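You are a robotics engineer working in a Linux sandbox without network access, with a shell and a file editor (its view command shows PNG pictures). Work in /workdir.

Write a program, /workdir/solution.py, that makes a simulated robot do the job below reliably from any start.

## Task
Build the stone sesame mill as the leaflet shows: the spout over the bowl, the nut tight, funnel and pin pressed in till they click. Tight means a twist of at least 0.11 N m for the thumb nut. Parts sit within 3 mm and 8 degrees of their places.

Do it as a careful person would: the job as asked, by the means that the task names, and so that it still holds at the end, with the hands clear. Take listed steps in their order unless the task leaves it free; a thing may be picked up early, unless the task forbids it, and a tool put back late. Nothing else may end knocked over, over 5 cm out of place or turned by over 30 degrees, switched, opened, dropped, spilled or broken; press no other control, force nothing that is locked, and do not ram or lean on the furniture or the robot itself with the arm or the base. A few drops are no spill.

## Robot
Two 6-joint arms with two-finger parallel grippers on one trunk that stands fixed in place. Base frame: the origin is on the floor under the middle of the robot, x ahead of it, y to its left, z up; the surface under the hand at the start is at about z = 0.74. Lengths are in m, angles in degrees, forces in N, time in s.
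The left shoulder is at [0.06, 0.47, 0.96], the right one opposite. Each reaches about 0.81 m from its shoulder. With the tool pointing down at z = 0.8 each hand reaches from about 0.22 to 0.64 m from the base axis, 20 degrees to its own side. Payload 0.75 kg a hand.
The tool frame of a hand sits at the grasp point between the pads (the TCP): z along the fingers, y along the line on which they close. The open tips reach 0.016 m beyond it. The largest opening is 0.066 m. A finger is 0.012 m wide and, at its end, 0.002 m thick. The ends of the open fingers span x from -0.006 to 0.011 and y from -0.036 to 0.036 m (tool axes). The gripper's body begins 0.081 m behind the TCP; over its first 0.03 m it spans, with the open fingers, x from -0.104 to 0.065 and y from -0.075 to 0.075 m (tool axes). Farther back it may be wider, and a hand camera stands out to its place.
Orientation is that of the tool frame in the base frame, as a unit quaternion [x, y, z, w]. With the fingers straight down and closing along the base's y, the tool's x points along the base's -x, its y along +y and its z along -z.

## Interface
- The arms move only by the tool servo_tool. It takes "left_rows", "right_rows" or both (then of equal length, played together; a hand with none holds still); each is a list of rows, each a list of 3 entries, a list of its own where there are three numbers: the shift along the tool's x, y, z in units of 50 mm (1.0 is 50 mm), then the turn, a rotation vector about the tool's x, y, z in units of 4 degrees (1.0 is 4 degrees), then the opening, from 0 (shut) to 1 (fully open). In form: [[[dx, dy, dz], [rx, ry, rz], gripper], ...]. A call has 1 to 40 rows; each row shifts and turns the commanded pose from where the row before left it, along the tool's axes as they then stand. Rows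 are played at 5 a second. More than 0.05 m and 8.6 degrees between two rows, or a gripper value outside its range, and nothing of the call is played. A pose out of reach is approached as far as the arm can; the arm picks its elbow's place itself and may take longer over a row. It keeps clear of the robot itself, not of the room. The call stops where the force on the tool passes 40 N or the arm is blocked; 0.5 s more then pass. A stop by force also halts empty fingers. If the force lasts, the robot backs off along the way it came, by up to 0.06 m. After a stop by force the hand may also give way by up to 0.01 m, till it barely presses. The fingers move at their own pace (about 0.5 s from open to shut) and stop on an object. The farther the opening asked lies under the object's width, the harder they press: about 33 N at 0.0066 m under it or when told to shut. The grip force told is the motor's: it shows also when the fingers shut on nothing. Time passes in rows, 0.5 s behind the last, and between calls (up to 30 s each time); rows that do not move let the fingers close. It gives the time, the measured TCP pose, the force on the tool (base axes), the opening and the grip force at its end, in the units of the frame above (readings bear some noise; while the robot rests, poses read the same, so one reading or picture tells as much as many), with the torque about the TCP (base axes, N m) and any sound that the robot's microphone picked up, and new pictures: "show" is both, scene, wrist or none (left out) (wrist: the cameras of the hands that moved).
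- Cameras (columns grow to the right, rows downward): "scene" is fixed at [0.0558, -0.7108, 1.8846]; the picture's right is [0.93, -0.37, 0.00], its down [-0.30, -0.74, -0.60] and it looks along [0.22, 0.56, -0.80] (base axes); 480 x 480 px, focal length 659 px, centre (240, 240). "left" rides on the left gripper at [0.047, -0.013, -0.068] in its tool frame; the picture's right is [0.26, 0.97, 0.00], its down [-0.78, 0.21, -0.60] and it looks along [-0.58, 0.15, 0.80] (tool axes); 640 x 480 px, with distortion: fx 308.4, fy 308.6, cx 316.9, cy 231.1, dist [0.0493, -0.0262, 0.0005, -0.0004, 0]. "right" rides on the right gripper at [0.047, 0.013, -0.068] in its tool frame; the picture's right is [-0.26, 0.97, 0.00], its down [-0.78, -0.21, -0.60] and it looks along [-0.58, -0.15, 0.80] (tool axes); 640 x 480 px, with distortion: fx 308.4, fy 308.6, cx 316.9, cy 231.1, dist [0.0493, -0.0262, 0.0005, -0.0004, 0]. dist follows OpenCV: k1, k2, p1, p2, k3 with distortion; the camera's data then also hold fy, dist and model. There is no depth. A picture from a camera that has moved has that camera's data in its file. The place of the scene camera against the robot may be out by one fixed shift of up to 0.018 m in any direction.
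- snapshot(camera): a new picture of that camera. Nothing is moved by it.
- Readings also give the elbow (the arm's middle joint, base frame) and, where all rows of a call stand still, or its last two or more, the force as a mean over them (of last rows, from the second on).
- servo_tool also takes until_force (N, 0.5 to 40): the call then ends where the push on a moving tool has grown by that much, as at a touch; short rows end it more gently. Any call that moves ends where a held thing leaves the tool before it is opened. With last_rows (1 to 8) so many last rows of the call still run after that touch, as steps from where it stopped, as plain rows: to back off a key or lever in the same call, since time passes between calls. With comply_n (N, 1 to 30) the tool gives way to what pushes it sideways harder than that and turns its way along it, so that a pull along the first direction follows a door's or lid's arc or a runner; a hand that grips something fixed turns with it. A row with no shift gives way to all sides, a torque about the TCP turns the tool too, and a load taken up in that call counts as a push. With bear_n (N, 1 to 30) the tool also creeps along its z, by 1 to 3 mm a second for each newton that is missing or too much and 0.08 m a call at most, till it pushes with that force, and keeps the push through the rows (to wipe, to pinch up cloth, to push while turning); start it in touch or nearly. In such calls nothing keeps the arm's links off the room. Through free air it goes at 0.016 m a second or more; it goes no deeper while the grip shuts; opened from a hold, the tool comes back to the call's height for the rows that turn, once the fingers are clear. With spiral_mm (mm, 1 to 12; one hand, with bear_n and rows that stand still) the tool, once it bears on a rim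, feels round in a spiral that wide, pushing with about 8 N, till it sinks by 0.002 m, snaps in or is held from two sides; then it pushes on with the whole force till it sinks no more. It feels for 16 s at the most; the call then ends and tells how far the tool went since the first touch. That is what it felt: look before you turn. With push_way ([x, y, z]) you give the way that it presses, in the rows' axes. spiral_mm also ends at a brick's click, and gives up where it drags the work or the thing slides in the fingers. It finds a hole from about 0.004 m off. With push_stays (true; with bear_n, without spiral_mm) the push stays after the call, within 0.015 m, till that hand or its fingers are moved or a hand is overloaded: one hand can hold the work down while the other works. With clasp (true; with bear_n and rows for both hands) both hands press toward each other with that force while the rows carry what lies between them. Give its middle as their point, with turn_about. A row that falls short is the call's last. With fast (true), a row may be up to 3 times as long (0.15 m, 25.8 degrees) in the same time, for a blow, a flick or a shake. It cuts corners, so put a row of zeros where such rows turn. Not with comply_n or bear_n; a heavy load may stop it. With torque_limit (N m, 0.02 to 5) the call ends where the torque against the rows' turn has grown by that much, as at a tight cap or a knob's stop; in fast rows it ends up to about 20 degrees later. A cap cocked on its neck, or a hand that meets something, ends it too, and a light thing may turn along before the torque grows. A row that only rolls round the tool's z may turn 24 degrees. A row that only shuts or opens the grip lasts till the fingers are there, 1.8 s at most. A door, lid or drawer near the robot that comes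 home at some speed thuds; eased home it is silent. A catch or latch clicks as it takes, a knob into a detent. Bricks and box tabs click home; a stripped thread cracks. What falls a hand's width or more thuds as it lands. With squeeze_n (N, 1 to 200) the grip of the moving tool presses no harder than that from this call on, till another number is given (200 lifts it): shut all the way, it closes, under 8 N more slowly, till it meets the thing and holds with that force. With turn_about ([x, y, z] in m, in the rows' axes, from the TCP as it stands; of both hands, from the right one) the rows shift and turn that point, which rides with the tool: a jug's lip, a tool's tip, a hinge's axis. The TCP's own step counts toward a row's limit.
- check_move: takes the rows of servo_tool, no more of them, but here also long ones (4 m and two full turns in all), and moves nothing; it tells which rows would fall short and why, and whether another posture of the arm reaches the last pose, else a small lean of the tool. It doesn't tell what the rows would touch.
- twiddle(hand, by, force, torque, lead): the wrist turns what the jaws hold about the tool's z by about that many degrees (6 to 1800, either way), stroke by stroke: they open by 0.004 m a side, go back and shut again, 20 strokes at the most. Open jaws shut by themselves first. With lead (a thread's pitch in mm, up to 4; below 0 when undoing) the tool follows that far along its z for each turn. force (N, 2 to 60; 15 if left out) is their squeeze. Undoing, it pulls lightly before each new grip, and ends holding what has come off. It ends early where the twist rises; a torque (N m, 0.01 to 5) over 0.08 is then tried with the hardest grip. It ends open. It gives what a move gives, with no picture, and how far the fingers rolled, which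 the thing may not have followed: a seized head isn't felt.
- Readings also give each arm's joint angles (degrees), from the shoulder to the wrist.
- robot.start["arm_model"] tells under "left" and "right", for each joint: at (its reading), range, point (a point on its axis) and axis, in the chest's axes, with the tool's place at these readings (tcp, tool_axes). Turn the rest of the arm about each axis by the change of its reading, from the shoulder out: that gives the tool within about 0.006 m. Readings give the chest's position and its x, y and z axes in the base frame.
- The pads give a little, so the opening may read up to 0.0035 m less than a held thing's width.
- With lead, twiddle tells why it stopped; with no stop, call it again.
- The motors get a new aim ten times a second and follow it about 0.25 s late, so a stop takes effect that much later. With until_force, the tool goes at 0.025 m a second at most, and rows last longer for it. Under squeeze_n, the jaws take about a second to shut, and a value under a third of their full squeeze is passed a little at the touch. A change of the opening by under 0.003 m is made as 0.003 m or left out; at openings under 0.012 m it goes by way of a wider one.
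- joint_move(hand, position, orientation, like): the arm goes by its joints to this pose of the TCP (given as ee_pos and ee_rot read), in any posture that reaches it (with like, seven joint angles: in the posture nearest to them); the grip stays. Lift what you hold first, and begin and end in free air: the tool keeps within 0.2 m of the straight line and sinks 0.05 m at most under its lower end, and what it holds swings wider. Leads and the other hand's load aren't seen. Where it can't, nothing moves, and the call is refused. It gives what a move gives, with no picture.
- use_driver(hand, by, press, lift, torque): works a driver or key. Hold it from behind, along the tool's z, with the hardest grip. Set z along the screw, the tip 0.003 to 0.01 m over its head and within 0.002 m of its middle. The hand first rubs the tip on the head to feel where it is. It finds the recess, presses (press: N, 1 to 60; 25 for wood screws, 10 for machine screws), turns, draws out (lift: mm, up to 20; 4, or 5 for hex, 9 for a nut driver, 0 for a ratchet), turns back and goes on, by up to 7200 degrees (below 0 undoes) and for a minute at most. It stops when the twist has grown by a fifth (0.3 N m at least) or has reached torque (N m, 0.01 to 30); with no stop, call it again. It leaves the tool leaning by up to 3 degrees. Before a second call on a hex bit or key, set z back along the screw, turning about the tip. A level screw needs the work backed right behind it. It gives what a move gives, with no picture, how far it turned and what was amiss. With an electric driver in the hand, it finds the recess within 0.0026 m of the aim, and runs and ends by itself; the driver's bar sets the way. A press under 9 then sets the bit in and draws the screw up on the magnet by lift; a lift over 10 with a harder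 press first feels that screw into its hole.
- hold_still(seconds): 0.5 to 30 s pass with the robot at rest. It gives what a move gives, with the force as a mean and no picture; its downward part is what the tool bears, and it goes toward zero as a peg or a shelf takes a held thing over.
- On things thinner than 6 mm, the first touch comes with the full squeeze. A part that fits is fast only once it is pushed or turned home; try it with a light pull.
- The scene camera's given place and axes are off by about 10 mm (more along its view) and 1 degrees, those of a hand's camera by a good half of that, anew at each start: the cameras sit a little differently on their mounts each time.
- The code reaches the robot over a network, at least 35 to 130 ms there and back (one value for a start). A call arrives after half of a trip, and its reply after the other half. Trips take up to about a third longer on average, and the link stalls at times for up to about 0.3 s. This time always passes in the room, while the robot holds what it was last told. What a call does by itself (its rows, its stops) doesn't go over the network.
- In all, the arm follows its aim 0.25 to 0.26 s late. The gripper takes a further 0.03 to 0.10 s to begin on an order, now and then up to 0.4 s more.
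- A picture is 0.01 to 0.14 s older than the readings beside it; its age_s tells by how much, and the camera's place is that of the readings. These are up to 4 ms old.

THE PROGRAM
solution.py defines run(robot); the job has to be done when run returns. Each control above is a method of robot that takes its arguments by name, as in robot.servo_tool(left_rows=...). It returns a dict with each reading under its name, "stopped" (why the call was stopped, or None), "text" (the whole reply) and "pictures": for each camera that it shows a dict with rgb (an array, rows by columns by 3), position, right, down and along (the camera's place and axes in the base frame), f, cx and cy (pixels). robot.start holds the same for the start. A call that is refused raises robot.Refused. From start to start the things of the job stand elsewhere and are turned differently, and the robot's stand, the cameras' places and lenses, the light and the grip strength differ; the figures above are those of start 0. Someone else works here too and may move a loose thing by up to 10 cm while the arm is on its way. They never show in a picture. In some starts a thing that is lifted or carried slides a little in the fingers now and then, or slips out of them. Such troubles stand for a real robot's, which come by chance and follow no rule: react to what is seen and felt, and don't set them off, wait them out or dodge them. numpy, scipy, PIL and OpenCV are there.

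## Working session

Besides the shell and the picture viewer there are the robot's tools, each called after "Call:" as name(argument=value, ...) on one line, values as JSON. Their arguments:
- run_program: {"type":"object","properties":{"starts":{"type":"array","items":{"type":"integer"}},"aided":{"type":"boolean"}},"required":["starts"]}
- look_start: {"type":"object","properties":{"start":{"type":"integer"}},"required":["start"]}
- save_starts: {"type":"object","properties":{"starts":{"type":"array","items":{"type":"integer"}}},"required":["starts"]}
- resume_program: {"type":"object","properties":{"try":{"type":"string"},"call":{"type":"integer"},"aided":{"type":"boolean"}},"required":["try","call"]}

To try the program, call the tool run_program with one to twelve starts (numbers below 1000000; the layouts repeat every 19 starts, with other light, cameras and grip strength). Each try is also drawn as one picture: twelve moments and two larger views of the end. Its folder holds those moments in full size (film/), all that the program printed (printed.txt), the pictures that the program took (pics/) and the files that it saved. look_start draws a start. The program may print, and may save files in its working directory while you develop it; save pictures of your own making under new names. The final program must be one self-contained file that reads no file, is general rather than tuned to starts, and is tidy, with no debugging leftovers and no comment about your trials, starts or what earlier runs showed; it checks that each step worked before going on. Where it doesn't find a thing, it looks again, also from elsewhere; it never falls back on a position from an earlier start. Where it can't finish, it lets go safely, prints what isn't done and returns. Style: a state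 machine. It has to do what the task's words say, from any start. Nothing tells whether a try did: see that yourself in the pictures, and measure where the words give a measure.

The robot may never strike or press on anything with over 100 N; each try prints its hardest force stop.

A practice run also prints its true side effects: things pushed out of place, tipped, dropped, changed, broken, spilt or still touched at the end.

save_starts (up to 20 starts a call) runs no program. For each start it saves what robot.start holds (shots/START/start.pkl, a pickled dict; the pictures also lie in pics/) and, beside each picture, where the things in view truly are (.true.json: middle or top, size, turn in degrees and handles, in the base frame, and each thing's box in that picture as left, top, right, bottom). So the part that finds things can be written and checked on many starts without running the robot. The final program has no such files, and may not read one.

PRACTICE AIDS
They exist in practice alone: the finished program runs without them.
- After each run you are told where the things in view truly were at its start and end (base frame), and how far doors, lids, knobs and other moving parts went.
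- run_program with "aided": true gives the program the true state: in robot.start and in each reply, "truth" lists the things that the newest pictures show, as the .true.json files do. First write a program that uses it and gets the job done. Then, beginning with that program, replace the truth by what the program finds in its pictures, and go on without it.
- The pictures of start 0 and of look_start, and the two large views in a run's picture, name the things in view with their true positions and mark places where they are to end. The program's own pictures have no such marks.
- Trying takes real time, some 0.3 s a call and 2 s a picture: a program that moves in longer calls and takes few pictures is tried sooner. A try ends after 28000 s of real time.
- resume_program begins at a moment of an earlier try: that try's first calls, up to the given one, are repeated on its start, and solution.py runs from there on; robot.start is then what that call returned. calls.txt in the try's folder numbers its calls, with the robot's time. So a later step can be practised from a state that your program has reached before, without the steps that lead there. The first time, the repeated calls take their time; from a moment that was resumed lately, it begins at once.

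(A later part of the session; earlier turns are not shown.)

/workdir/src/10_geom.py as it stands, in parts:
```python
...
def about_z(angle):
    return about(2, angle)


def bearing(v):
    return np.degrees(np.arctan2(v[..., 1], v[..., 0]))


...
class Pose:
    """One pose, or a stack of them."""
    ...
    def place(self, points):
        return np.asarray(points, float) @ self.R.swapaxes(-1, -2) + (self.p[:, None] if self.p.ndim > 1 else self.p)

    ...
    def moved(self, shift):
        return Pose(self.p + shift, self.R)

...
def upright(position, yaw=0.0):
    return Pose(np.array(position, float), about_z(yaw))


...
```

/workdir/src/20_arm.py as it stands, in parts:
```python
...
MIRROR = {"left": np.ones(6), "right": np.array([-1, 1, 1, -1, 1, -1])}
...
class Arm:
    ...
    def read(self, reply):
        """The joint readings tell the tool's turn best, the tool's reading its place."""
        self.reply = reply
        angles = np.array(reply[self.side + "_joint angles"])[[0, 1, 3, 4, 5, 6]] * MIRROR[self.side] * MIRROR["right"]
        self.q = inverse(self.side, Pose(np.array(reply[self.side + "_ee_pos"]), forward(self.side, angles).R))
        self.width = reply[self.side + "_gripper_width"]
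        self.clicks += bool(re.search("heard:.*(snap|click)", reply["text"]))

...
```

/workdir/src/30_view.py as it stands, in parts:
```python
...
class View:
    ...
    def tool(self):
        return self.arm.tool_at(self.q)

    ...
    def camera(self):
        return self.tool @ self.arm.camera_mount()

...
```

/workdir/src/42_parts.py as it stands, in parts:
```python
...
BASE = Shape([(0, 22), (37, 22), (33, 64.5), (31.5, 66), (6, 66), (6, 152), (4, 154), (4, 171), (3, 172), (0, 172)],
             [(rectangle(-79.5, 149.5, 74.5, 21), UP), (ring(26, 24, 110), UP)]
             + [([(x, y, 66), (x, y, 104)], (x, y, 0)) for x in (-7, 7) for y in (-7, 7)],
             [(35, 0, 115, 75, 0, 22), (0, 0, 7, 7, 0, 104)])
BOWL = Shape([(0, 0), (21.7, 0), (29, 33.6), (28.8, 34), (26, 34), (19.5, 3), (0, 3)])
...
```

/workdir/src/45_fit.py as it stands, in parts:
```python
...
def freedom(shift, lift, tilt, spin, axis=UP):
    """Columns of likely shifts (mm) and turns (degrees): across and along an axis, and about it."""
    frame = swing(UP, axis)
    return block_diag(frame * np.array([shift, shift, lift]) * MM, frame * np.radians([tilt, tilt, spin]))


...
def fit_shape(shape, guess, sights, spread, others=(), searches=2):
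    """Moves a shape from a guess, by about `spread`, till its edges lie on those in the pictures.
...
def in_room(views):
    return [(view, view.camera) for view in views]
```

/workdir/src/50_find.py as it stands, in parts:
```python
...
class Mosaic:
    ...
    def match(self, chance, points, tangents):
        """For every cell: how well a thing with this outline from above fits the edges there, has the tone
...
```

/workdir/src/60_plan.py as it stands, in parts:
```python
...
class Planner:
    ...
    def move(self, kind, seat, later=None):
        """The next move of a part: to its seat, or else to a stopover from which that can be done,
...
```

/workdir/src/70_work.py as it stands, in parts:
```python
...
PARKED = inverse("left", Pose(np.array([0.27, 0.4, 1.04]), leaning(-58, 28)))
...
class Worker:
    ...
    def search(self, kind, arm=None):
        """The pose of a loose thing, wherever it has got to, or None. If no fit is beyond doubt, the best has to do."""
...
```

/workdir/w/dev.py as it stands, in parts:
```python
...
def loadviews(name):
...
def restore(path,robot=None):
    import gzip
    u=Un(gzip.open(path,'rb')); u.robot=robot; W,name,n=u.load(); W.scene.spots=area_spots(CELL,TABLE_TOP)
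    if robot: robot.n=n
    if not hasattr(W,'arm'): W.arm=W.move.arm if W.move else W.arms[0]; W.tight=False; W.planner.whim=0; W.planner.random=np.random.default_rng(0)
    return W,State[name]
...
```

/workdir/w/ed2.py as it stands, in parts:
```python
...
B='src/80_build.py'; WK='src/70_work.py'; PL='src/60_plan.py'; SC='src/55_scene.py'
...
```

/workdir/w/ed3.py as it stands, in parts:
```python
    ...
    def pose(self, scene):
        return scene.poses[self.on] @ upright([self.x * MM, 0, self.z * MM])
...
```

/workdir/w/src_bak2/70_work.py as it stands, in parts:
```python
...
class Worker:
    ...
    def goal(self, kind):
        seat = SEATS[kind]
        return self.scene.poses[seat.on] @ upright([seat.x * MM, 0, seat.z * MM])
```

```bash
cd /workdir; for s in 103 99 97 93 101; do echo == $s; grep -v "find " runs/036_start$s/log.txt | cut -c1-200 | sed -n '/^PICK bowl/,/^VERIFY bowl/p' | head -22 | grep "shut\|in hand\|down 0\|probe\|eased\|  h "; done; sed -n 1,85p src/42_parts.py
```

```text
== 103
      down 0 lag [-0.   1.1  1.1] dq [ 0.11 -0.1  -0.14  0.09  0.23 -0.24] F [1.8, 2.0, 4.1] M [-0.26, 0.22, 0.1] w 65.9 n 68
      shut lag [-0.1  1.3  0.9] dq [ 0.19 -0.1  -0.08 -0.01  0.07 -0.06] F [-4.6, -3.2, 5.6] M [0.22, -0.31, -0.02] w 55.8 n 70
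   in hand sup 0.63/0.63 [ 0.7 -0.  37.2] moved [-0.4 -0.2 -0.1] [-0.3 -0.2 -0. ] wide [-0.4 -0.2 -0. ] [-0.3 -0.2 -0. ] w 55.8 n 155 155
   in hand sup 0.53/0.53 [ 0.7 -0.  37.2] moved [-0.4 -0.3 -0.1] [-0.2 -0.3 -0. ] wide [-0.6 -0.4  0.1] [-0.  -0.4 -0. ] w 55.8 n 156 155
      down 0 lag [-0.4 -0.1 -0.7] dq [ 0.01  0.09 -0.02  0.04  0.06 -0.07] F [-1.7, -1.7, 3.0] M [-0.23, 0.1, -0.01] w 55.8 n 79
      probe 0 0 h -1.5 lag [-2.3  0.5  1.5] dq [ 0.28 -0.41  0.51 -0.16 -0.17 -0.11] F [-6.9, -9.1, 7.9] M [0.12, -0.02, -0.05] w 55.0 n 80
      eased lag [-2.2  0.5  0.9] dq [ 0.27 -0.34  0.5  -0.16 -0.22 -0.01] F [-3.6, -5.1, 6.3] M [-0.1, -0.05, 0.06] w 55.0 n 81
== 99
      down 0 lag [ 2.  -0.8 -0.3] dq [ 0.11  0.06 -0.13  0.64 -0.42 -0.33] F [-5.0, -0.1, 5.2] M [0.23, 0.01, 0.17] w 66.0 n 68
      down 0 lag [1.3 1.  0.5] dq [ 0.14  0.04 -0.13  0.4   0.11 -0.21] F [-4.7, 0.2, 5.7] M [0.23, 0.0, 0.17] w 66.0 n 71
      shut lag [1.7 0.2 0.4] dq [ 0.13  0.01 -0.28 -0.2  -0.08  0.46] F [-4.9, -0.1, 5.6] M [0.31, 0.1, 0.18] w 55.0 n 73
   in hand sup 0.47/0.46 [24.3  0.  29.9] moved [-1.1  0.4  0.8] [-0.  -0.5  0. ] wide [-1.4  0.4  1.1] [-0.  -0.7  0. ] w 55.0 n 156 156
   in hand sup 0.45/0.46 [24.3  0.  29.9] moved [-1.2  0.3  1. ] [-0.1 -0.5  0.1] wide [-1.2  0.4  1.1] [-0.2 -0.6  0.1] w 55.0 n 156 156
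      down 0 lag [-0.   0.2  0.3] dq [-0.07 -0.01  0.    0.52  0.03 -0.29] F [2.1, 1.9, 4.4] M [-0.27, 0.18, 0.1] w 55.0 n 80
      probe 0 0 h -0.4 lag [0.  1.4 2.6] dq [ 0.13 -0.2  -0.04 -0.21 -0.1   0.55] F [2.2, 1.1, 7.6] M [-0.2, 0.3, 0.11] w 54.5 n 81
      eased lag [0.1 1.5 1. ] dq [ 0.14 -0.05  0.03 -0.1  -0.42  0.43] F [-7.7, -7.6, 6.4] M [0.05, 0.0, -0.03] w 54.5 n 82
== 97
      down 0 lag [0.3 1.2 1.4] dq [ 0.08 -0.02 -0.04 -0.49 -0.34  0.69] F [-5.9, -10.1, 4.3] M [-0.13, -0.01, 0.06] w 65.9 n 72
      shut lag [0.4 2.  1.6] dq [ 0.06  0.05 -0.14 -0.11 -0.51  0.25] F [-5.2, -7.2, 3.5] M [0.12, -0.21, 0.02] w 54.6 n 74
   in hand sup 0.49/0.52 [25.1 -0.1 28.4] moved [0.2 0.3 0.4] [-0.  -0.3  0. ] wide [0.3 0.4 0.2] [-0.  -0.2  0. ] w 54.6 n 174 174
   in hand sup 0.49/0.46 [25.1 -0.1 28.4] moved [-0.1  0.3  1.1] [-0.1 -0.4  0. ] wide [-0.1  0.1  1.2] [-0.  -0.4  0. ] w 54.6 n 173 173
      down 0 lag [-1.4 -1.3 -2.9] dq [ 0.09  0.23 -0.    0.12  0.49 -0.  ] F [-4.7, -6.5, 4.4] M [-0.18, 0.16, -0.25] w 54.6 n 81
      down 0 lag [-1.   0.1 -0.9] dq [ 0.09 -0.    0.18 -0.12 -0.05 -0.06] F [-4.1, -4.3, 3.9] M [0.02, 0.07, -0.06] w 54.6 n 84
      probe 0 0 h 0.8 lag [ 0.6 -1.   3.8] dq [-0.05 -0.48  0.26 -0.17  0.13  0.15] F [-3.6, -2.9, 9.0] M [-0.2, 0.17, -0.24] w 54.4 n 85
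      eased lag [ 0.6 -0.8  1. ] dq [-0.09 -0.18  0.2  -0.2  -0.13 -0.07] F [-6.6, -8.7, 5.0] M [0.23, -0.16, 0.22] w 54.4 n 86
== 93
      down 0 lag [ 0.8 -0.5  0.6] dq [-0.11 -0.08  0.01  0.   -0.1  -0.22] F [0.4, 1.0, 3.7] M [-0.16, 0.18, -0.17] w 66.0 n 80
      shut lag [ 0.7 -0.7 -0.5] dq [-0.09  0.06  0.01 -0.11 -0.12 -0.08] F [-0.3, -0.4, 5.1] M [0.06, 0.1, -0.08] w 54.8 n 82
   in hand sup 0.49/0.49 [19.5 -0.1 32.3] moved [-0.8  0.1 -0.4] [-0.1 -0.2  0.1] wide [-0.9  0.1 -0.3] [-0.1 -0.2  0. ] w 54.6 n 177 177
   in hand sup 0.55/0.53 [19.5 -0.1 32.3] moved [-0.7 -0.1 -0.4] [ 0.1 -0.  -0.1] wide [-0.8 -0.  -0.3] [ 0.1 -0.1 -0. ] w 54.6 n 176 177
      down 0 lag [ 0.3 -0.3 -0.1] dq [-0.1   0.04 -0.13  0.35  0.18 -0.5 ] F [1.4, 2.2, 3.4] M [-0.19, 0.2, -0.1] w 54.6 n 89
      probe 0 0 h -0.5 lag [-0.9 -0.7  2.5] dq [-0.01 -0.59  0.71  0.14 -0.37 -0.41] F [-4.9, -8.7, 8.0] M [-0.29, 0.13, -0.14] w 54.2 n 90
      eased lag [-0.8 -0.5  1. ] dq [ 0.03 -0.29  0.38  0.03 -0.14 -0.18] F [-6.8, -13.8, 6.1] M [0.18, -0.06, 0.01] w 54.2 n 91
== 101
      down 0 lag [ 1.6 -1.6  0.5] dq [-0.21  0.07 -0.09  0.63  0.03 -0.58] F [-4.2, -0.1, 5.3] M [0.22, 0.01, 0.27] w 65.9 n 68
      down 0 lag [-0.5 -0.7  0. ] dq [-0.13 -0.03  0.03 -0.27  0.09  0.09] F [-7.3, -0.2, 5.4] M [0.22, -0.01, 0.25] w 65.9 n 71
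      shut lag [ 0.9 -1.4 -0.2] dq [-0.05  0.02 -0.07  0.15 -0.29  0.27] F [-5.8, -0.1, 4.0] M [0.17, -0.02, 0.01] w 54.4 n 73
   in hand sup 0.22/0.44 [22.5  0.1 29. ] moved [-1.1 -0.4  0.1] [ 0.5 -2.7 -0.2] wide [-4.3 -0.5  6.5] [  0.4 -11.3   0.1] w 55.0 n 178 182
   in hand sup 0.41/0.51 [18.2 -0.3 35.5] moved [ 0.  -0.1  0. ] [ 0. -0. -0.] wide [-0.2  0.   0.8] [ 0.2 -2.3 -0. ] w 55.0 n 181 184
      down 0 lag [-1.2  0.9 -0.7] dq [ 0.1   0.03  0.07  0.1   0.   -0.11] F [0.6, 0.8, 4.2] M [-0.27, 0.23, 0.08] w 55.0 n 80
      probe 0 0 h -0.5 lag [-0.   0.6  2.5] dq [-0.08 -0.09 -0.24  0.46  0.32 -0.36] F [-2.5, -2.3, 7.2] M [-0.23, 0.31, 0.11] w 54.6 n 81
      eased lag [-0.   0.7  0.9] dq [-0.04  0.07 -0.27  0.36  0.17 -0.15] F [-17.1, -11.5, 5.7] M [0.22, -0.13, -0.05] w 54.6 n 82
# ---------------------------------------------------------------- the mill's parts

def square(side, height):
    return rectangle(-side / 2, side / 2, side / 2, height)


def board(length, width, posts=()):
    """A board with round posts on it, each given by x, y, radius and top."""
    return Shape([], [(rectangle(-length / 2, length / 2, width / 2, 7.5), UP)]
                 + [(ring(radius, top, x) + [0, y, 0], UP) for x, y, radius, top in posts],
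                 [(0, 0, length / 2, width / 2, 0, 8)] + [(x, y, 0, 0, radius, top) for x, y, radius, top in posts])


FITTINGS_BOARD = board(250, 270, [(-62, 32, 12, 18), (-62, 32, 6.2, 18), (12, 32, 12, 18), (12, 32, 6.2, 18),
                                  (82, 32, 4.5, 22)])
STONE_BOARD = board(260, 270)
BASE = Shape([(0, 22), (37, 22), (33, 64.5), (31.5, 66), (6, 66), (6, 152), (4, 154), (4, 171), (3, 172), (0, 172)],
             [(rectangle(-79.5, 149.5, 74.5, 21), UP), (ring(26, 24, 110), UP)]
             + [([(x, y, 66), (x, y, 104)], (x, y, 0)) for x in (-7, 7) for y in (-7, 7)],
             [(35, 0, 115, 75, 0, 22), (0, 0, 7, 7, 0, 104)])
BOWL = Shape([(0, 0), (21.7, 0), (29, 33.6), (28.8, 34), (26, 34), (19.5, 3), (0, 3)])
PAN = Shape([(0, 0), (62, 0), (70, 15.5), (69.8, 16), (66.3, 16), (58.7, 4.2), (19.8, 4.2), (19.8, 13.4), (19.5, 14), (0, 14)],
            [(square(14.6, 14), UP), (rectangle(72, 98, 13, 12.7)[:2], UP), (rectangle(72, 98, 13, 12.7)[2:4], UP)],
            [(82, 0, 16, 13, 0, 13)], notch=12)
# Points on the spout, and as many beside it.
SPOUT = np.array([[(x, y, z) for x in (76, 82, 88, 94) for y, z in ((-outer, 10), (-inner, 4), (inner, 4), (outer, 10))]
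                  for inner, outer in ((5, 12), (24, 30))]) * MM
BED = Shape([(0, 0), (49.7, 0), (49.7, 23), (48.7, 24), (15.1, 24), (15.1, 35.4), (14.5, 36), (0, 36)],
            [(square(14.8, 36), UP)])
RUNNER = Shape([(6.4, 0), (50, 0), (50, 26.4), (48.3, 28.1), (20, 28.1), (20, 41.4), (19.4, 42), (6.4, 42)],
               [(ring(6.2, 28.1, x, 12), UP) for x in (-36, 36)])
# The runner's two holes look alike. The dark flecks on its top tell them apart: x is toward the hole for the pin.
FLECKS = np.array([(x, y, 28.1) for x, y in [
    (20, -24), (10, 34), (28, -12), (-12, -26), (29, 22), (29, 13), (1, 30), (8, 24), (2, 38), (-4, -30), (18, 15),
    (-32, 18), (22, 26), (-26, -24), (-11, -38), (36, 13), (-22, 8), (-8, 22), (-14, 30), (-26, -7)]]) * MM
COLLAR = Shape([(6.5, 0), (12.6, 0), (12.8, 0.2), (12.8, 11.6), (12.6, 11.8), (6.5, 11.8)])
NUT = Shape([(4.1, 0), (8.8, 0), (8.8, 5), (13.9, 5), (14.5, 5.6), (14.5, 14.9), (13.4, 16), (4.1, 16)])
FUNNEL = Shape([(0, 0), (4.4, 0), (5.65, 2.5), (5.65, 11.8), (8.7, 11.8), (8.7, 13.4), (16.55, 31.4), (16.7, 43.7), (0, 43.7)],
               [(ring(15.6, 43.7), UP)])
PIN = Shape([(0, 0), (4.6, 0), (5.8, 1.5), (5.8, 12), (9, 12), (9, 16), (5, 16), (5, 53), (3, 56), (0, 56)])
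GRIP = Shape([(0, 0), (9.7, 0), (11.2, 21), (11, 41.8), (7.8, 46), (0, 46)])


@dataclass(frozen=True, eq=False)
class Kind:
    """What is known of a thing beforehand.

    `tone` is the mean and spread of its log red/green, green/blue and brightness against the table's;
    its axis rests at one of `tilts` on flat ground and about one of `props` where it leans on something;
    `period` is the turn that leaves it looking alike.
    """
    name: str
    shape: Shape
    tone: tuple
    tilts: tuple = (0,)
    props: tuple = ()
    period: int = 0

    @property
    def small(self):
        return self.shape.extent < 0.025


TABLE_TOP = 0.74
TABLE_TONE = ((0.0, 0.0, -0.05), (0.03, 0.03, 0.25))
WOOD_TONE = ((0.18, 0.14, -0.42), (0.04, 0.04, 0.2))
STONE_TONE = ((0.03, 0.03, -0.2), (0.025, 0.025, 0.3))

base = Kind("base", BASE, ((0.01, -0.04, -0.68), (0.03, 0.03, 0.25)), period=360)
fittings_board = Kind("fittings board", FITTINGS_BOARD, WOOD_TONE, period=360)
stone_board = Kind("millstone board", STONE_BOARD, WOOD_TONE, period=180)
bowl = Kind("bowl", BOWL, ((-0.02, 0.02, -0.05), (0.03, 0.03, 0.4)), (0,), (16,))
pan = Kind("catch pan", PAN, ((0.43, 0.23, -0.65), (0.11, 0.11, 0.4)), (0,), (5,), 360)
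bed = Kind("furrowed stone", BED, STONE_TONE, (0,), (7,), 90)
runner = Kind("runner stone", RUNNER, STONE_TONE, (0,), (7,), 360)
collar = Kind("brass collar", COLLAR, ((0.27, 0.9, -0.75), (0.1, 0.3, 0.5)), (0, 90), (25, 48))
nut = Kind("thumb nut", NUT, ((0.0, -0.03, -0.8), (0.035, 0.035, 0.35)), (0, 180), (22, 45, 90))
funnel = Kind("funnel", FUNNEL, ((0.57, 0.58, -0.85), (0.22, 0.2, 0.65)), (71, 0, 180), (55, 71))
pin = Kind("handle pin", PIN, ((0.06, 0.04, -0.3), (0.05, 0.05, 0.5)), (96, 0), (80, 96))
grip = Kind("wooden grip", GRIP, ((0.38, 0.41, -0.4), (0.055, 0.08, 0.35)), (0, 90), (80,))

FIXED = (base, fittings_board, stone_board)
LOOSE = (pan, runner, bed, bowl, funnel, grip, collar, nut, pin)
```

```bash
cd /workdir; cat w/pm.py; ls runs/036_start103/pics | sed -n 20,45p; sed -n 70,92p runs/036_start103/calls.txt | cut -c1-200
```

```text
from PIL import Image
import glob,sys
r,lo,hi=sys.argv[1],int(sys.argv[2]),int(sys.argv[3])
fs=[f for f in sorted(glob.glob(f'runs/{r}/pics/*.png')) if lo<=int(f.split('/')[-1].split('_')[0])<=hi]
print([f.split('/')[-1][:-4] for f in fs]); C=3 if len(fs)<=6 else 4; w,h=(640,480) if C==3 else (480,360)
W=Image.new('RGB',(w*C,h*((len(fs)+C-1)//C)))
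for k,f in enumerate(fs): W.paste(Image.open(f).resize((w,h)),(k%C*w,k//C*h))
W.save('w/t0.png')
021_left.png
024_left.json
024_left.png
026_left.json
026_left.png
030_right.json
030_right.png
033_right.json
033_right.png
035_right.json
035_right.png
038_right.json
038_right.png
040_right.json
040_right.png
043_right.json
043_right.png
046_right.json
046_right.png
048_right.json
048_right.png
051_right.json
051_right.png
054_right.json
054_right.png
056_right.json
70 166.9 s servo_tool
71 168.9 s servo_tool
72 169.0 s snapshot
73 177.8 s servo_tool
74 186.4 s servo_tool
75 187.8 s servo_tool
76 187.9 s snapshot
77 188.0 s snapshot
78 189.8 s servo_tool
79 191.4 s servo_tool
80 193.7 s servo_tool
81 194.7 s servo_tool
82 196.3 s servo_tool
83 197.9 s servo_tool
84 206.5 s servo_tool
85 207.9 s servo_tool
86 208.0 s snapshot
87 212.0 s servo_tool
88 212.1 s snapshot
89 212.2 s snapshot
90 216.5 s servo_tool
91 220.3 s servo_tool
92 220.3 s snapshot
```

```bash
cd /workdir; cat w/L.py; cat src/45_fit.py
```

```text
import glob,sys
for _f in sorted(glob.glob('/workdir/src/*.py'))+['/workdir/w/dev.py']: exec(compile(open(_f).read(),_f,'exec'))
from PIL import Image, ImageDraw
def montage(ims,cols,out='/workdir/w/t0.png'):
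    h=max(i.shape[0] for i in ims); w=max(i.shape[1] for i in ims); rows=(len(ims)+cols-1)//cols
    M=np.zeros((rows*h,cols*w,3),np.uint8)
    for k,i in enumerate(ims): M[k//cols*h:k//cols*h+i.shape[0],k%cols*w:k%cols*w+i.shape[1]]=i
    Image.fromarray(M).save(out)
def facing(v,centre,half,n=400,up=UP,gamma=1.0):
    "re-rendered picture looking straight at centre, world up on top; returns image and projector"
    c=v.camera; z=unit(np.array(centre)-c.p); x=unit(np.cross(z,up)); y=np.cross(z,x); R=np.c_[x,y,z]
    f=n/2/half*np.linalg.norm(np.array(centre)-c.p); K=np.array([[f,0,n/2],[0,f,n/2],[0,0,1]])
    H=v.K@c.R.T@R@np.linalg.inv(K)
    im=cv2.warpPerspective(v.rgb,H,(n,n),flags=cv2.WARP_INVERSE_MAP|cv2.INTER_CUBIC)
    if gamma!=1: im=(255*(im/255.)**gamma).astype(np.uint8)
    def pr(P):
        L=(np.asarray(P)-c.p)@R; return L[...,:2]/L[...,2:]*f+n/2
    return im,pr
NAME={'sesame bowl':'BOWL','catch pan':'PAN','furrowed millstone':'BED','runner stone':'RUNNER','brass collar':'COLLAR','thumb nut':'NUT','copper funnel':'FUNNEL','handle pin':'PIN','wooden grip':'GRIP','mill base':'BASE'}
def overlay(v,shape,pose,half,n=480,cam=None,gamma=.75,centre=None):
    c=pose.place([0,0,shape.height/2]) if centre is None else centre
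    im,pr=facing(v,c,half,n,gamma=gamma); im=im.copy()
    P,T,w=shape.edges(pose.local(v.camera.p),half/22); P=pose.place(P); ok=v.shows(v.project(P))
    for p,o in zip(pr(P),ok):
        if np.abs(p).max()<5000: cv2.circle(im,(int(p[0]*16),int(p[1]*16)),14,(0,255,0) if o else (255,0,0),-1,cv2.LINE_AA,4)
    return im
def sees(v,p,dmax=.35):
    L=v.camera.local(p); return L[2]>.03 and np.linalg.norm(L)<dmax and v.shows(v.pixels(L))
def tilt_of(pose): return angle_between(pose.axis,UP)
def truth_fit(n,t,V,dmax=.42):
    sh=globals()[NAME[n]]; c=np.array(t['centre'])
    if n=='catch pan': c=c-about_z(t['yaw'])[:,0]*.014
    vs=[v for v in V if sees(v,c,dmax)]; best=None
    for az in (range(0,360,30) if t['tilt']>3 else [0]):
        R=about_z(az)@about_y(t['tilt']) if t['tilt']>3 else about_z(t['yaw']); g=Pose(c-R[:,2]*sh.height/2,R)
        if not vs: return None,vs,None
        f=fit_shape(sh,g,in_room(vs),freedom(3,2,1,8 if t['tilt']>3 else 1,UP) if t['tilt']<=3 else freedom(3,2,4,10))
        if best is None or f.support>best.support: best=f
    return best,vs,(best.pose.place([0,0,sh.height/2])-c)*1e3
def truth_report(V,T):
    for n in NAME:
        if n in T and n not in('mill base','handle pin','copper funnel'):
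            f,vs,d=truth_fit(n,T[n],V)
            if f: print('    %-20s'%n,T[n]['centre'],len(vs),'sup %.2f'%f.support,d.round(1))
SV={**{s:f'/workdir/w/sv{s}.pkl' for s in (0,1,5)},**{s:f'/workdir/runs/012_start{s}/v.pkl' for s in (2,3,4,6,7,8,9,10)}}
def tune(build,par,cases,keys=None,steps=(1,.5,.25),spread=None,rounds=2):
    "cases: [pose, views]; coordinate ascent on support"
    spread=freedom(.6,.6,.4,.6) if spread is None else spread
    def ev(p,keep=False):
        sh=build(**p); s=0
        for c in cases:
            f=fit_shape(sh,c[0],in_room(c[1]),spread,searches=0); s+=f.support
            if keep: c[0]=f.pose
        return s/len(cases)
    ev(par,True); best=ev(par); print('start %.3f'%best)
    for st in steps:
        for r in range(rounds):
            for k in keys or par:
                for d in (st,-st):
                    while True:
                        p=dict(par); p[k]+=d; s=ev(p)
                        if s>best+.0005: par,best=p,s
                        else: break
            ev(par,True); best=ev(par)
        print('%.3f'%best,{k:round(v,2) for k,v in par.items()})
    return par
def picviews(run,arms,lo,hi):
    import json,os
    out=[]
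    for f in glob.glob(f'/workdir/runs/{run}/pics/*.png'):
        n,side=os.path.basename(f)[:-4].split('_')
        if lo<=int(n)<=hi and side!='scene':
            d=json.load(open(f[:-4]+'.json')); d['rgb']=np.array(Image.open(f).convert('RGB')); d['position']=np.array(d['position'])
            a=arms[side]; a.width=.066; out.append((int(n),View(a,d)))
    return [v for n,v in sorted(out,key=lambda e:e[0])]
# ---------------------------------------------------------------- fitting a shape to pictures

OPPONENTS = np.array([[0.12, 0.21, 0.06], [0.6, -0.6, 0.0], [0.25, 0.25, -0.5]]).T


@dataclass
class Fit:
    pose: Pose
    support: float
    count: int

    @property
    def evidence(self):
        """The support, marked down where few pieces of edge bear it."""
        return self.support * min(self.count / 33, 1)


def freedom(shift, lift, tilt, spin, axis=UP):
    """Columns of likely shifts (mm) and turns (degrees): across and along an axis, and about it."""
    frame = swing(UP, axis)
    return block_diag(frame * np.array([shift, shift, lift]) * MM, frame * np.radians([tilt, tilt, spin]))


def nudged(pose, pivot, change):
    return pose.turned(turn(np.degrees(change[3:])), pivot).moved(change[:3])


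def edge_strips(shape, pose, view, camera, reach, others=(), only_wires=False):
    """For each visible piece of edge: the contrast across it at offsets of up to `reach` pixels,
    and how far it moves, in pixels, as the shape shifts and turns about its middle."""
    middle = pose.place([0, 0, shape.height / 2])
    scale = np.linalg.norm(camera.p - middle) / view.K[0, 0]
    points, tangents, wired = shape.edges(pose.local(camera.p), max(6 * scale, shape.radius / 20, shape.wire_length / 100))
    points, tangents = pose.place(points), tangents @ pose.R.T
    local = camera.local(points)
    pixels = view.pixels(local)
    along = (view.pixels(camera.local(points + 0.2 * scale * tangents)) - pixels) / 0.2
    keep = view.shows(pixels) & (local[:, 2] > 0.02) & (np.linalg.norm(along, axis=1) > 0.3) & (wired | (not only_wires))
    for other, place in others:
        keep[keep] = ~other.hides(place.local(points[keep]), place.local(camera.p))
    if not keep.any():
        return np.zeros((0, 2 * reach + 1)), np.zeros((0, 6))
    points, local, pixels, along = points[keep], local[keep], pixels[keep], unit(along[keep])
    across = np.c_[-along[:, 1], along[:, 0]]
    line = pixels[:, None] + np.arange(-reach - 1, reach + 2)[:, None] * across[:, None]
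    strip = sample(view.rgb, line[:, :, None] + np.array([-2.4, -1.2, 0, 1.2, 2.4])[:, None] * along[:, None, None])
    strip = strip.mean(2) @ OPPONENTS
    contrast = np.linalg.norm(strip[:, 2:] - strip[:, :-2], axis=2) * view.shows(line[:, 1:-1])
    gain = across * view.K.diagonal()[:2] / local[:, 2:]
    by_shift = np.c_[gain, -(gain * local[:, :2]).sum(1) / local[:, 2]] @ camera.R.T
    return contrast, np.c_[by_shift, np.cross(points - middle, by_shift)]


def gather_strips(shape, pose, sights, reach, others=(), only_wires=False):
    strips = [edge_strips(shape, pose, view, camera, reach, others, only_wires) for view, camera in sights]
    return np.vstack([np.zeros((0, 2 * reach + 1))] + [s[0] for s in strips]), np.vstack([np.zeros((0, 6))] + [s[1] for s in strips])


def edge_likeness(contrast):
    """Near 1 on the ridge of a clear edge, near 0 on plain or evenly grainy ground."""
    usual = np.median(contrast, axis=1, keepdims=True)
    ridge = contrast / (ndimage.maximum_filter1d(contrast, 5, axis=1) + 1e-6)
    return ridge ** 2 * contrast ** 2 / (contrast ** 2 + (2.5 + 1.5 * usual) ** 2)


def search_step(likeness, slopes, random):
    """The change, in units of the allowed spread, that brings most of the pieces onto edges."""
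    reach, rows = likeness.shape[1] // 2, np.arange(len(likeness))
    tries = random.normal(size=(500, slopes.shape[1])) * random.uniform(0.2, 1.3, (500, 1))
    tries[0] = 0
    for blur in (2.0, 1.5, 1.2, 0.9, 0.7, 0.5):
        table = np.pad(ndimage.gaussian_filter1d(likeness, blur, axis=1, mode="constant"), ((0, 0), (1, 1)))
        table /= np.percentile(table.max(1), 80) + 1e-6
        columns = np.clip(tries @ slopes.T + reach + 1.5, 0, 2 * reach + 2).astype(int)
        merit = table[rows, columns].mean(1) - 0.006 * (tries ** 2).sum(1)
        best = tries[np.argsort(-merit)[:24]]
        jitter = np.linalg.cholesky(np.linalg.inv(slopes.T @ slopes / len(slopes) / (0.5 * blur) ** 2
                                                  + 6 * np.eye(slopes.shape[1])))
        tries = np.vstack([best, np.repeat(best, 8, 0) + random.normal(size=(192, len(jitter))) @ jitter.T])
    return best[0]


def nearest_ridge(contrast, reach):
    """Offset of the strongest edge within `reach` pixels of each piece, and how clear it is."""
    centre, rows = contrast.shape[1] // 2, np.arange(len(contrast))
    offsets = np.arange(-reach, reach + 1)
    peak = centre + offsets[(contrast[:, centre + offsets] * np.exp(-0.5 * (offsets / reach) ** 2)).argmax(1)]
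    before, at, after = (contrast[rows, peak + k] for k in (-1, 0, 1))
    offset = peak - centre + np.clip(0.5 * (after - before) / np.maximum(2 * at - before - after, 1e-6), -0.5, 0.5)
    return offset, edge_likeness(contrast)[rows, peak] * (at >= np.maximum(before, after))


def gleam(pose, sights):
    """How clearly the pin stands out along its length from the ground on both sides; its edges mirror that ground."""
    marks = []
    for view, camera in sights:
        seen = camera.inverse() @ pose
        axis = seen.place(np.r_[2:10:3, 20:54:4][:, None] * UP * MM)
        across = unit(np.cross(seen.axis, axis))[:, None] * np.array([-9, -7.5, -2, 0, 2, 7.5, 9])[:, None] * MM
        pixels = view.pixels(axis[:, None] + across)
        tones = log_tones(sample(view.rgb, pixels))[view.shows(pixels).all(1)] * [6, 6, 1]
        left, right = (tones[:, 2:5].mean(1) - side.mean(1) for side in (tones[:, :2], tones[:, 5:]))
        marks += list(np.sqrt(np.clip((left * right).sum(1), 0, 1)))
    return np.percentile(marks or [0], 35)


def fit_shape(shape, guess, sights, spread, others=(), searches=2):
    """Moves a shape from a guess, by about `spread`, till its edges lie on those in the pictures.

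    `sights` pairs each view with its camera's pose in the frame of the guess.
    """
    random = np.random.default_rng(0)
    pose, gone = guess, np.zeros(spread.shape[1])
    for stage in range(searches + (2 if searches == 1 else 3)):
        contrast, slopes = gather_strips(shape, pose, sights, 16 if stage < searches else 6, others)
        if len(contrast) < 8:
            return Fit(guess, 0.0, 0)
        slopes = slopes @ spread
        if stage < searches:
            some = random.permutation(len(slopes))[:400]
            step = 0.5 ** stage * search_step(edge_likeness(contrast[some]), 0.5 ** stage * slopes[some], random)
        else:
            offset, clear = nearest_ridge(contrast, 2)
            step = np.zeros_like(gone)
            for _ in range(5):
                weight = clear / (1 + ((offset - slopes @ step) / 0.7) ** 2) * min(1.0, 40 / len(clear)) / 0.5 ** 2
                normal = slopes.T @ (weight[:, None] * slopes) + np.eye(len(gone))
                step = np.linalg.solve(normal, slopes.T @ (weight * offset) - gone)
        gone = gone + step
        pose = nudged(pose, pose.place([0, 0, shape.height / 2]), spread @ step)
    support = np.mean(clear * np.exp(-0.5 * ((offset - slopes @ step) / 0.8) ** 2))
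    return Fit(pose, support + (0.25 * gleam(pose, sights) if shape is PIN else 0), len(clear))


def best_spin(shape, pose, sights, period, others=()):
    """Turns a shape about its axis, by half a period at most, to where its wires lie best on edges."""
    def merit(angle):
        contrast, _ = gather_strips(shape, pose @ upright([0, 0, 0], angle), sights, 6, others, only_wires=True)
        return np.minimum(contrast[:, 5:8].max(1), 25).sum() / (len(contrast) + 5)

    return pose @ upright([0, 0, 0], max(np.arange(-period / 2, period / 2, 3.0), key=merit))


def in_room(views):
    return [(view, view.camera) for view in views]
```

```bash
cd /workdir; export OMP_NUM_THREADS=1; cat > w/t36.py <<'E'
exec(open('w/L.py').read())
import re
plog=lambda *a:None
for d in sorted(glob.glob('runs/03[56]_start*')):
    log=open(d+'/log.txt').read()
    arms,V,D=loadviews(d+'/v.pkl')
    for ck in sorted(glob.glob(d+'/ck/*_ENTER_bowl.pkl'),key=lambda f:int(f.split('/')[-1].split('_')[0])):
        W,_=restore(ck); n=int(ck.split('/')[-1].split('_')[0]); arm=W.arm
        v=min((v for v in V if v.arm.side==arm.side),key=lambda v:np.abs(v.q-arm.q).max()); v.arm=arm
        held=v.tool@W.move.held; B=W.scene.poses[base]
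        f=fit_shape(BASE,B,in_room([v]),freedom(2,1,.2,.5),[(BOWL,held)],1)
        sh=(f.pose.place([.11,0,.022])-B.place([.11,0,.022]))*1e3
        rest=log[log.index('ENTER bowl n %d '%n):]
        lag=re.findall(r'down 0 lag (\[.*?\])',rest[:rest.index('probe')])[-1]
        m=re.search(r'refit bowl sup \S+ n \d+ moved (\[.*?\]).*\n.*(tilt \d+)',rest)
        sight=bearing(W.move.goal.p-v.camera.p)
        print(d[5:],n,arm.side[0],'sight %4.0f'%sight,'sup %.2f n %3d'%(f.support,f.count),'seat seen',sh.round(1),'lag',lag,'end',m.group(1),m.group(2))
E
python w/t36.py
```

```text
035_start72 76 r sight  173 sup 0.33 n  34 seat seen [-0.3  0.9 -1.1] lag [-0.1  1.9  1.6] end [-1.1  0.4 -0.2] tilt 0
035_start76 80 r sight   29 sup 0.58 n  46 seat seen [-1.1  0.1  0.2] lag [ 0.7 -0.1  1.3] end [-0.4  0.2 -1.1] tilt 0
035_start82 75 r sight   47 sup 0.70 n  19 seat seen [0.3 0.4 0.2] lag [ 0.3 -1.3 -1.9] end [-1.2 -1.7  1.2] tilt 4
035_start82 162 r sight   60 sup 0.67 n  19 seat seen [-0.1  2.2  1.1] lag [ 0.3 -1.4  0.3] end [ 0.6 -0.8  0.4] tilt 0
035_start83 78 r sight   30 sup 0.40 n  37 seat seen [ 1.1 -0.   0.2] lag [ 0.2 -0.4  0.1] end [-0.4 -1.3 -0.4] tilt 0
035_start84 76 r sight  -13 sup 0.50 n  73 seat seen [ 0.3  0.6 -0.8] lag [-0.6  0.4 -0.3] end [-1.5  0.2 -0.1] tilt 0
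035_start85 75 r sight   -4 sup 0.36 n  20 seat seen [0.9 0.1 0. ] lag [ 0.   0.3 -0.2] end [-0.7 -0.2 -0.4] tilt 0
035_start86 86 l sight   32 sup 0.59 n  63 seat seen [-0.8 -0.3 -0.2] lag [ 1.  -0.1  0.6] end [ 0.6  0.4 -0.4] tilt 0
035_start87 76 r sight -104 sup 0.54 n  34 seat seen [0.1 0.1 0.5] lag [0.5 0.5 0.9] end [-0.9  0.4 -0.3] tilt 0
035_start88 79 r sight   64 sup 0.55 n  70 seat seen [ 0.   0.7 -0.1] lag [ 0.2 -0.2 -1.3] end [-0.4 -0.7 -0.2] tilt 0
035_start89 75 r sight   29 sup 0.38 n  35 seat seen [-0.1  0.1  0.6] lag [0.3 0.9 0.6] end [-0.4 -0.8 -0.2] tilt 0
035_start90 77 r sight   30 sup 0.48 n  60 seat seen [-0.2  0.2  0.1] lag [ 1.  -1.   0.7] end [ 0.2 -1.5 -0.2] tilt 0
035_start91 90 r sight -126 sup 0.56 n  28 seat seen [-0.   0.3 -0.4] lag [ 0.2 -0.  -0.1] end [-0.3 -0.5 -0.6] tilt 0
036_start100 75 r sight   14 sup 0.55 n  40 seat seen [-0.3 -0.8  0.2] lag [-0.1  0.1  1.8] end [-0.4 -0.9 -0.7] tilt 0
036_start101 78 r sight   45 sup 0.60 n  31 seat seen [ 0.2  1.  -0.1] lag [-1.2  0.9 -0.7] end [-3.2 -0.2  1.2] tilt 5
036_start101 162 r sight   57 sup 0.62 n  28 seat seen [0.3 1.  0.6] lag [-0.1  0.1  0.4] end [ 1.2  1.5 -0.8] tilt 0
036_start102 87 r sight   26 sup 0.50 n  45 seat seen [-0.2  0.   0.5] lag [ 0.5  0.1 -0.3] end [-0.4 -1.3 -0.5] tilt 0
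036_start103 77 r sight -169 sup 0.56 n  25 seat seen [ 0.   0.3 -1. ] lag [-0.4 -0.1 -0.7] end [3.7 0.8 1. ] tilt 5
036_start103 165 r sight   80 sup 0.45 n  35 seat seen [-0.4 -0.2  0.4] lag [1.1 0.8 1.2] end [ 2.9 -1.6  1.3] tilt 4
036_start103 253 r sight -111 sup 0.49 n  28 seat seen [-1.3  1.1  0.9] lag [-0.1 -1.4 -1.1] end [4.9 4.3 2. ] tilt 6
036_start103 342 r sight  169 sup 0.72 n  21 seat seen [-0.1  0.3 -1.6] lag [1.2 0.2 0.7] end [ 5.4 -0.1  1.1] tilt 6
036_start103 427 r sight  -91 sup 0.58 n  28 seat seen [ 0.2  0.5 -0.1] lag [0.8 1.5 1.9] end [1.6 1.9 1.3] tilt 4
036_start103 515 r sight  -64 sup 0.60 n  60 seat seen [-0.9 -1.  -0.2] lag [-0.8  0.  -0.6] end [ 0.4  0.3 -0.4] tilt 0
036_start92 101 r sight   13 sup 0.40 n  27 seat seen [ 1.6 -0.1 -0.7] lag [ 0.9 -1.  -0.5] end [ 0.8 -0.8 -0.2] tilt 0
036_start93 87 r sight   32 sup 0.59 n  46 seat seen [-0.8  0.2  0.3] lag [ 0.3 -0.3 -0.1] end [-0.1 -2.4  0.6] tilt 4
036_start93 176 l sight -130 sup 0.57 n  30 seat seen [-1.   1.9  0.6] lag [-0.4 -0.5  0.2] end [-1.5  0.6 -0. ] tilt 0
036_start94 75 r sight  -14 sup 0.37 n  30 seat seen [ 0.   0.4 -0.5] lag [0.5 0.4 0.6] end [-0.2 -0.2 -0.1] tilt 0
036_start95 75 r sight   33 sup 0.59 n  46 seat seen [-0.7 -0.4  0.3] lag [-0.6  1.4  0.5] end [-0.2  0.5 -0.9] tilt 0
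036_start96 75 r sight  -51 sup 0.56 n  28 seat seen [ 0.5  0.4 -0.7] lag [ 0.3 -0.5  1.3] end [-0.3  0.6 -0.3] tilt 0
036_start97 79 r sight   -6 sup 0.55 n  35 seat seen [ 0.7  0.5 -0.2] lag [-1.   0.1 -0.9] end [-2.9 -0.5  1.5] tilt 4
036_start97 166 r sight   23 sup 0.45 n  35 seat seen [-0.2  0.3  0.1] lag [ 0.3 -0.7  1.2] end [-0.4 -0.9 -0. ] tilt 0
036_start98 83 r sight   97 sup 0.59 n  76 seat seen [-0.3  0.1 -0. ] lag [1.  0.9 0.8] end [ 0.8  0.2 -0.3] tilt 0
036_start99 78 r sight   54 sup 0.51 n  73 seat seen [0.2 0.8 0.4] lag [-0.   0.2  0.3] end [-2.8  0.1  1.3] tilt 4
```

```bash
cd /workdir; cat > w/s7.py <<'E'
import sys,glob,re
import numpy as np
S=[]
for d in sorted(glob.glob('runs/0[23]*_start*')):
    try: L=open(d+'/log.txt').read().split('\n')
    except: continue
    cur=None; pos=[]
    for i,l in enumerate(L):
        if re.match('^[A-Z_]+ ',l) and not l.startswith('TROUBLE'): cur=l
        m=re.search(r'TRUTH base (\[.*?\])',l)
        if m:
            p=np.array(eval(m.group(1)))
            if pos and np.linalg.norm(p-pos[-1])>.004: print(d[5:],'BASE MOVED',cur,(p-pos[-1]).round(3))
            pos.append(p)
        if cur and cur.startswith(('PICK','CARRY')) and 'refit base' in l:
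            m=re.search(r'sup (\S+) n (\d+) moved \[(.*?)\]',l); s=float(m.group(1)); mv=np.linalg.norm([float(x) for x in m.group(3).split()])
            S.append((s,mv))
            if (s<.27 or mv>5.5) and not d.endswith(('036_start98',)): print(d[5:],cur,l[8:],L[i+1][:30] if 'TROUBLE' in L[i+1] else '')
        if cur and cur.startswith(('AIM','SURVEY')) and 'TROUBLE' in l: print(d[5:],cur,L[i-1][8:70],l)
S=np.array(S); print(len(S),np.percentile(S[:,0],[1,5,50]),np.percentile(S[:,1],[50,95,99]))
E
python w/s7.py; python w/pm.py 036_start99 230 238; ls runs/036_start99/pics | tr '\n' ' ' | cut -c1-10
```

```text
027_start2 BASE MOVED VERIFY thumb nut n 463 t 1098 [-0.035 -0.01   0.   ]
028_start2 PICK furrowed stone n 179 t 384  base sup 0.26 n 98 moved [-0.3  1.2  0.7] [ 0.  -0.1  0. ] 
028_start6 AIM wooden grip n 847 t 1744  handle pin sup 0.23 n 104 moved [-2.4 -4.7 -1.1] [ 0. -0.  0. TROUBLE the handle pin isn't where it was
028_start6 AIM wooden grip n 907 t 1840  handle pin sup 0.21 n 102 moved [-1.8 -1.4 -0.5] [-0.   0.1 - TROUBLE the handle pin isn't where it was
028_start6 AIM wooden grip n 967 t 1931  handle pin sup 0.17 n 91 moved [-1.5  0.7 -0.2] [-0.   0.1 -0 TROUBLE the handle pin isn't where it was
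028_start6 AIM wooden grip n 1027 t 2022  handle pin sup 0.19 n 84 moved [-2.3  2.9 -0.3] [-0.  0.  0.] TROUBLE the handle pin isn't where it was
028_start6 AIM wooden grip n 1087 t 2113  handle pin sup 0.19 n 95 moved [-2.6  0.7 -0.6] [ 0. -0. -0.] TROUBLE the handle pin isn't where it was
028_start6 AIM wooden grip n 1147 t 2204  handle pin sup 0.18 n 105 moved [-0.4 -4.9 -0.7] [ 0.  0. -0. TROUBLE the handle pin isn't where it was
028_start6 AIM wooden grip n 1207 t 2291  handle pin sup 0.18 n 83 moved [-1.6 -0.1 -1.4] [-0.  0. -0.] TROUBLE the handle pin isn't where it was
028_start6 AIM wooden grip n 1267 t 2371  handle pin sup 0.20 n 89 moved [-1.2  0.3 -1.2] [0. 0. 0.] TROUBLE the handle pin isn't where it was
029_start19 AIM bowl n 58 t 227  base sup 0.09 n 207 moved [ 0.1 -1.9 -0.5] [-0.   0.   0.3] TROUBLE the base isn't where it was
029_start19 CARRY furrowed stone n 216 t 492  base sup 0.24 n 83 moved [ 1.2 -3.4 -0.5] [0.  0.  0.3] 
029_start21 BASE MOVED FINISH thumb nut n 1034 t 2147 [-0.029 -0.009  0.   ]
029_start23 BASE MOVED FINISH thumb nut n 910 t 2290 [-0.018 -0.004  0.   ]
029_start25 BASE MOVED FINISH thumb nut n 974 t 2589 [-0.001 -0.014  0.   ]
029_start32 BASE MOVED FINISH thumb nut n 926 t 2000 [-0.027 -0.007  0.   ]
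029_start34 AIM bowl n 58 t 211  base sup 0.06 n 214 moved [-0.8 -0.4 -0.4] [0.  0.  0.3] TROUBLE the base isn't where it was
029_start35 BASE MOVED FINISH thumb nut n 927 t 2316 [-0.028 -0.004  0.   ]
029_start36 BASE MOVED FINISH thumb nut n 913 t 2618 [-0.001  0.005  0.   ]
030_start43 AIM bowl n 58 t 238  base sup 0.06 n 187 moved [ 2.5 -1.1  0.1] [ 0.   0.1 -0.4] TROUBLE the base isn't where it was
033_start52 AIM bowl n 58 t 195  base sup 0.06 n 193 moved [1.7 0.9 0.3] [ 0.  -0.  -0.1] TROUBLE the base isn't where it was
033_start52 AIM bowl n 118 t 304  base sup 0.06 n 188 moved [1.2 1.6 0.3] [ 0.  -0.  -0.6] TROUBLE the base isn't where it was
033_start52 AIM bowl n 178 t 407  base sup 0.07 n 188 moved [ 0.4  0.  -0.2] [ 0.   0.  -0.3] TROUBLE the base isn't where it was
033_start52 AIM bowl n 238 t 509  base sup 0.07 n 186 moved [-0.6 -0.3  0.4] [ 0.   0.1 -0.2] TROUBLE the base isn't where it was
033_start52 AIM bowl n 298 t 608  base sup 0.07 n 186 moved [0.6 0.7 0. ] [0.  0.  0.5] TROUBLE the base isn't where it was
033_start52 AIM bowl n 358 t 704  base sup 0.07 n 183 moved [-0.4 -2.1 -0.1] [-0. -0. -0.] TROUBLE the base isn't where it was
033_start52 AIM bowl n 418 t 805  base sup 0.07 n 187 moved [ 0.5 -1.3  0.3] [-0.   0.  -0.2] TROUBLE the base isn't where it was
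033_start52 AIM bowl n 478 t 892  base sup 0.06 n 193 moved [2.1 1.5 0.3] [-0.  -0.  -0.8] TROUBLE the base isn't where it was
033_start53 PICK furrowed stone n 150 t 359  base sup 0.26 n 108 moved [-0.8  0.6 -0.5] [-0.  -0.1  0.9] 
033_start53 CARRY furrowed stone n 160 t 372  base sup 0.25 n 104 moved [-1.   0.9  0.7] [ 0.  -0.1  0.5] 
033_start53 PICK runner stone n 194 t 449  base sup 0.26 n 94 moved [-0.4  0.6 -0.1] [ 0.  -0.1  0.9] 
033_start53 CARRY runner stone n 204 t 464  base sup 0.24 n 97 moved [-0.3  0.3  0. ] [-0.  -0.1  0.8] 
033_start56 AIM bowl n 58 t 192  base sup 0.08 n 133 moved [2.8 1.1 0.9] [-0.  -0.   0.4] TROUBLE the base isn't where it was
035_start72 CARRY catch pan n 112 t 331  base sup 0.26 n 131 moved [-0.8  0.1  0.2] [ 0.  -0.1  0.1] 
035_start72 CARRY furrowed stone n 152 t 405  base sup 0.22 n 103 moved [-1.   1.7  0.3] [ 0.  -0.  -0.6] 
036_start94 PICK furrowed stone n 139 t 356  base sup 0.26 n 91 moved [-2.   2.6  0. ] [-0.  -0.  -0.5] 
036_start94 CARRY furrowed stone n 152 t 369  base sup 0.26 n 92 moved [-2.3  2.5  0. ] [-0.  -0.  -0.4] 
036_start99 PICK bowl n 154 t 396  base sup 0.19 n 109 moved [-0.1 -0.3 -0. ] [ 0.  -0.   0.4] TROUBLE the base isn't where i
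036_start99 PICK bowl n 220 t 509  base sup 0.23 n 108 moved [ 0.3 -1.9 -0.3] [ 0.  0. -0.] 
036_start99 CARRY bowl n 236 t 527  base sup 0.19 n 108 moved [ 0.4 -2.2 -0.3] [ 0.   0.  -0.1] TROUBLE the base isn't where i
036_start99 CARRY bowl n 325 t 660  base sup 0.18 n 121 moved [-0.1 -1.5 -0.3] [0.  0.  0.3] TROUBLE the base isn't where i
036_start99 CARRY bowl n 408 t 801  base sup 0.15 n 121 moved [-0.9 -2.7 -0.3] [ 0.  -0.   0.3] TROUBLE the base isn't where i
036_start99 CARRY bowl n 493 t 926  base sup 0.17 n 121 moved [ 0.1 -1.7 -0.1] [ 0.  -0.  -0.1] TROUBLE the base isn't where i
1959 [0.28 0.33 0.44] [1.25299641 3.76669482 5.00722303]
['232_right', '234_right', '237_left']
000_left.j
```

```bash
cd /workdir; export OMP_NUM_THREADS=1; cat > w/t37.py <<'E'
exec(open('w/L.py').read())
plog=lambda *a:None
rng=np.random.default_rng(1); S=[]
for d in sorted(glob.glob('runs/036_start*')):
    arms,V,D=loadviews(d+'/v.pkl')
    E=[(Pose(*p),V[ix[0]]) for k,p,ix in D['keep'] if k=='base' and len(ix)==1 and np.abs(V[ix[0]].q-PARKED*MIRROR[V[ix[0]].arm.side]).max()<2]
    for pose,v in E[:6:2]:
        for t in range(4):
            g=pose.moved(about_z(rng.uniform(0,360))@[rng.uniform(.03,.1),0,0])@upright([0,0,0],rng.uniform(-15,15))
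            f=fit_shape(BASE,g,in_room([v]),freedom(3,1,.2,2),(),1); S.append((f.support,np.linalg.norm(f.pose.p-g.p)*1e3))
S=np.array(S); print(len(S),np.percentile(S[:,0],[10,50,75,90,97]).round(2),np.percentile(S[:,1],[10,50,90]).round(1))
E
python w/t37.py
```

```text
144 [0.09 0.12 0.14 0.17 0.19] [1.5 2.9 5.8]
```

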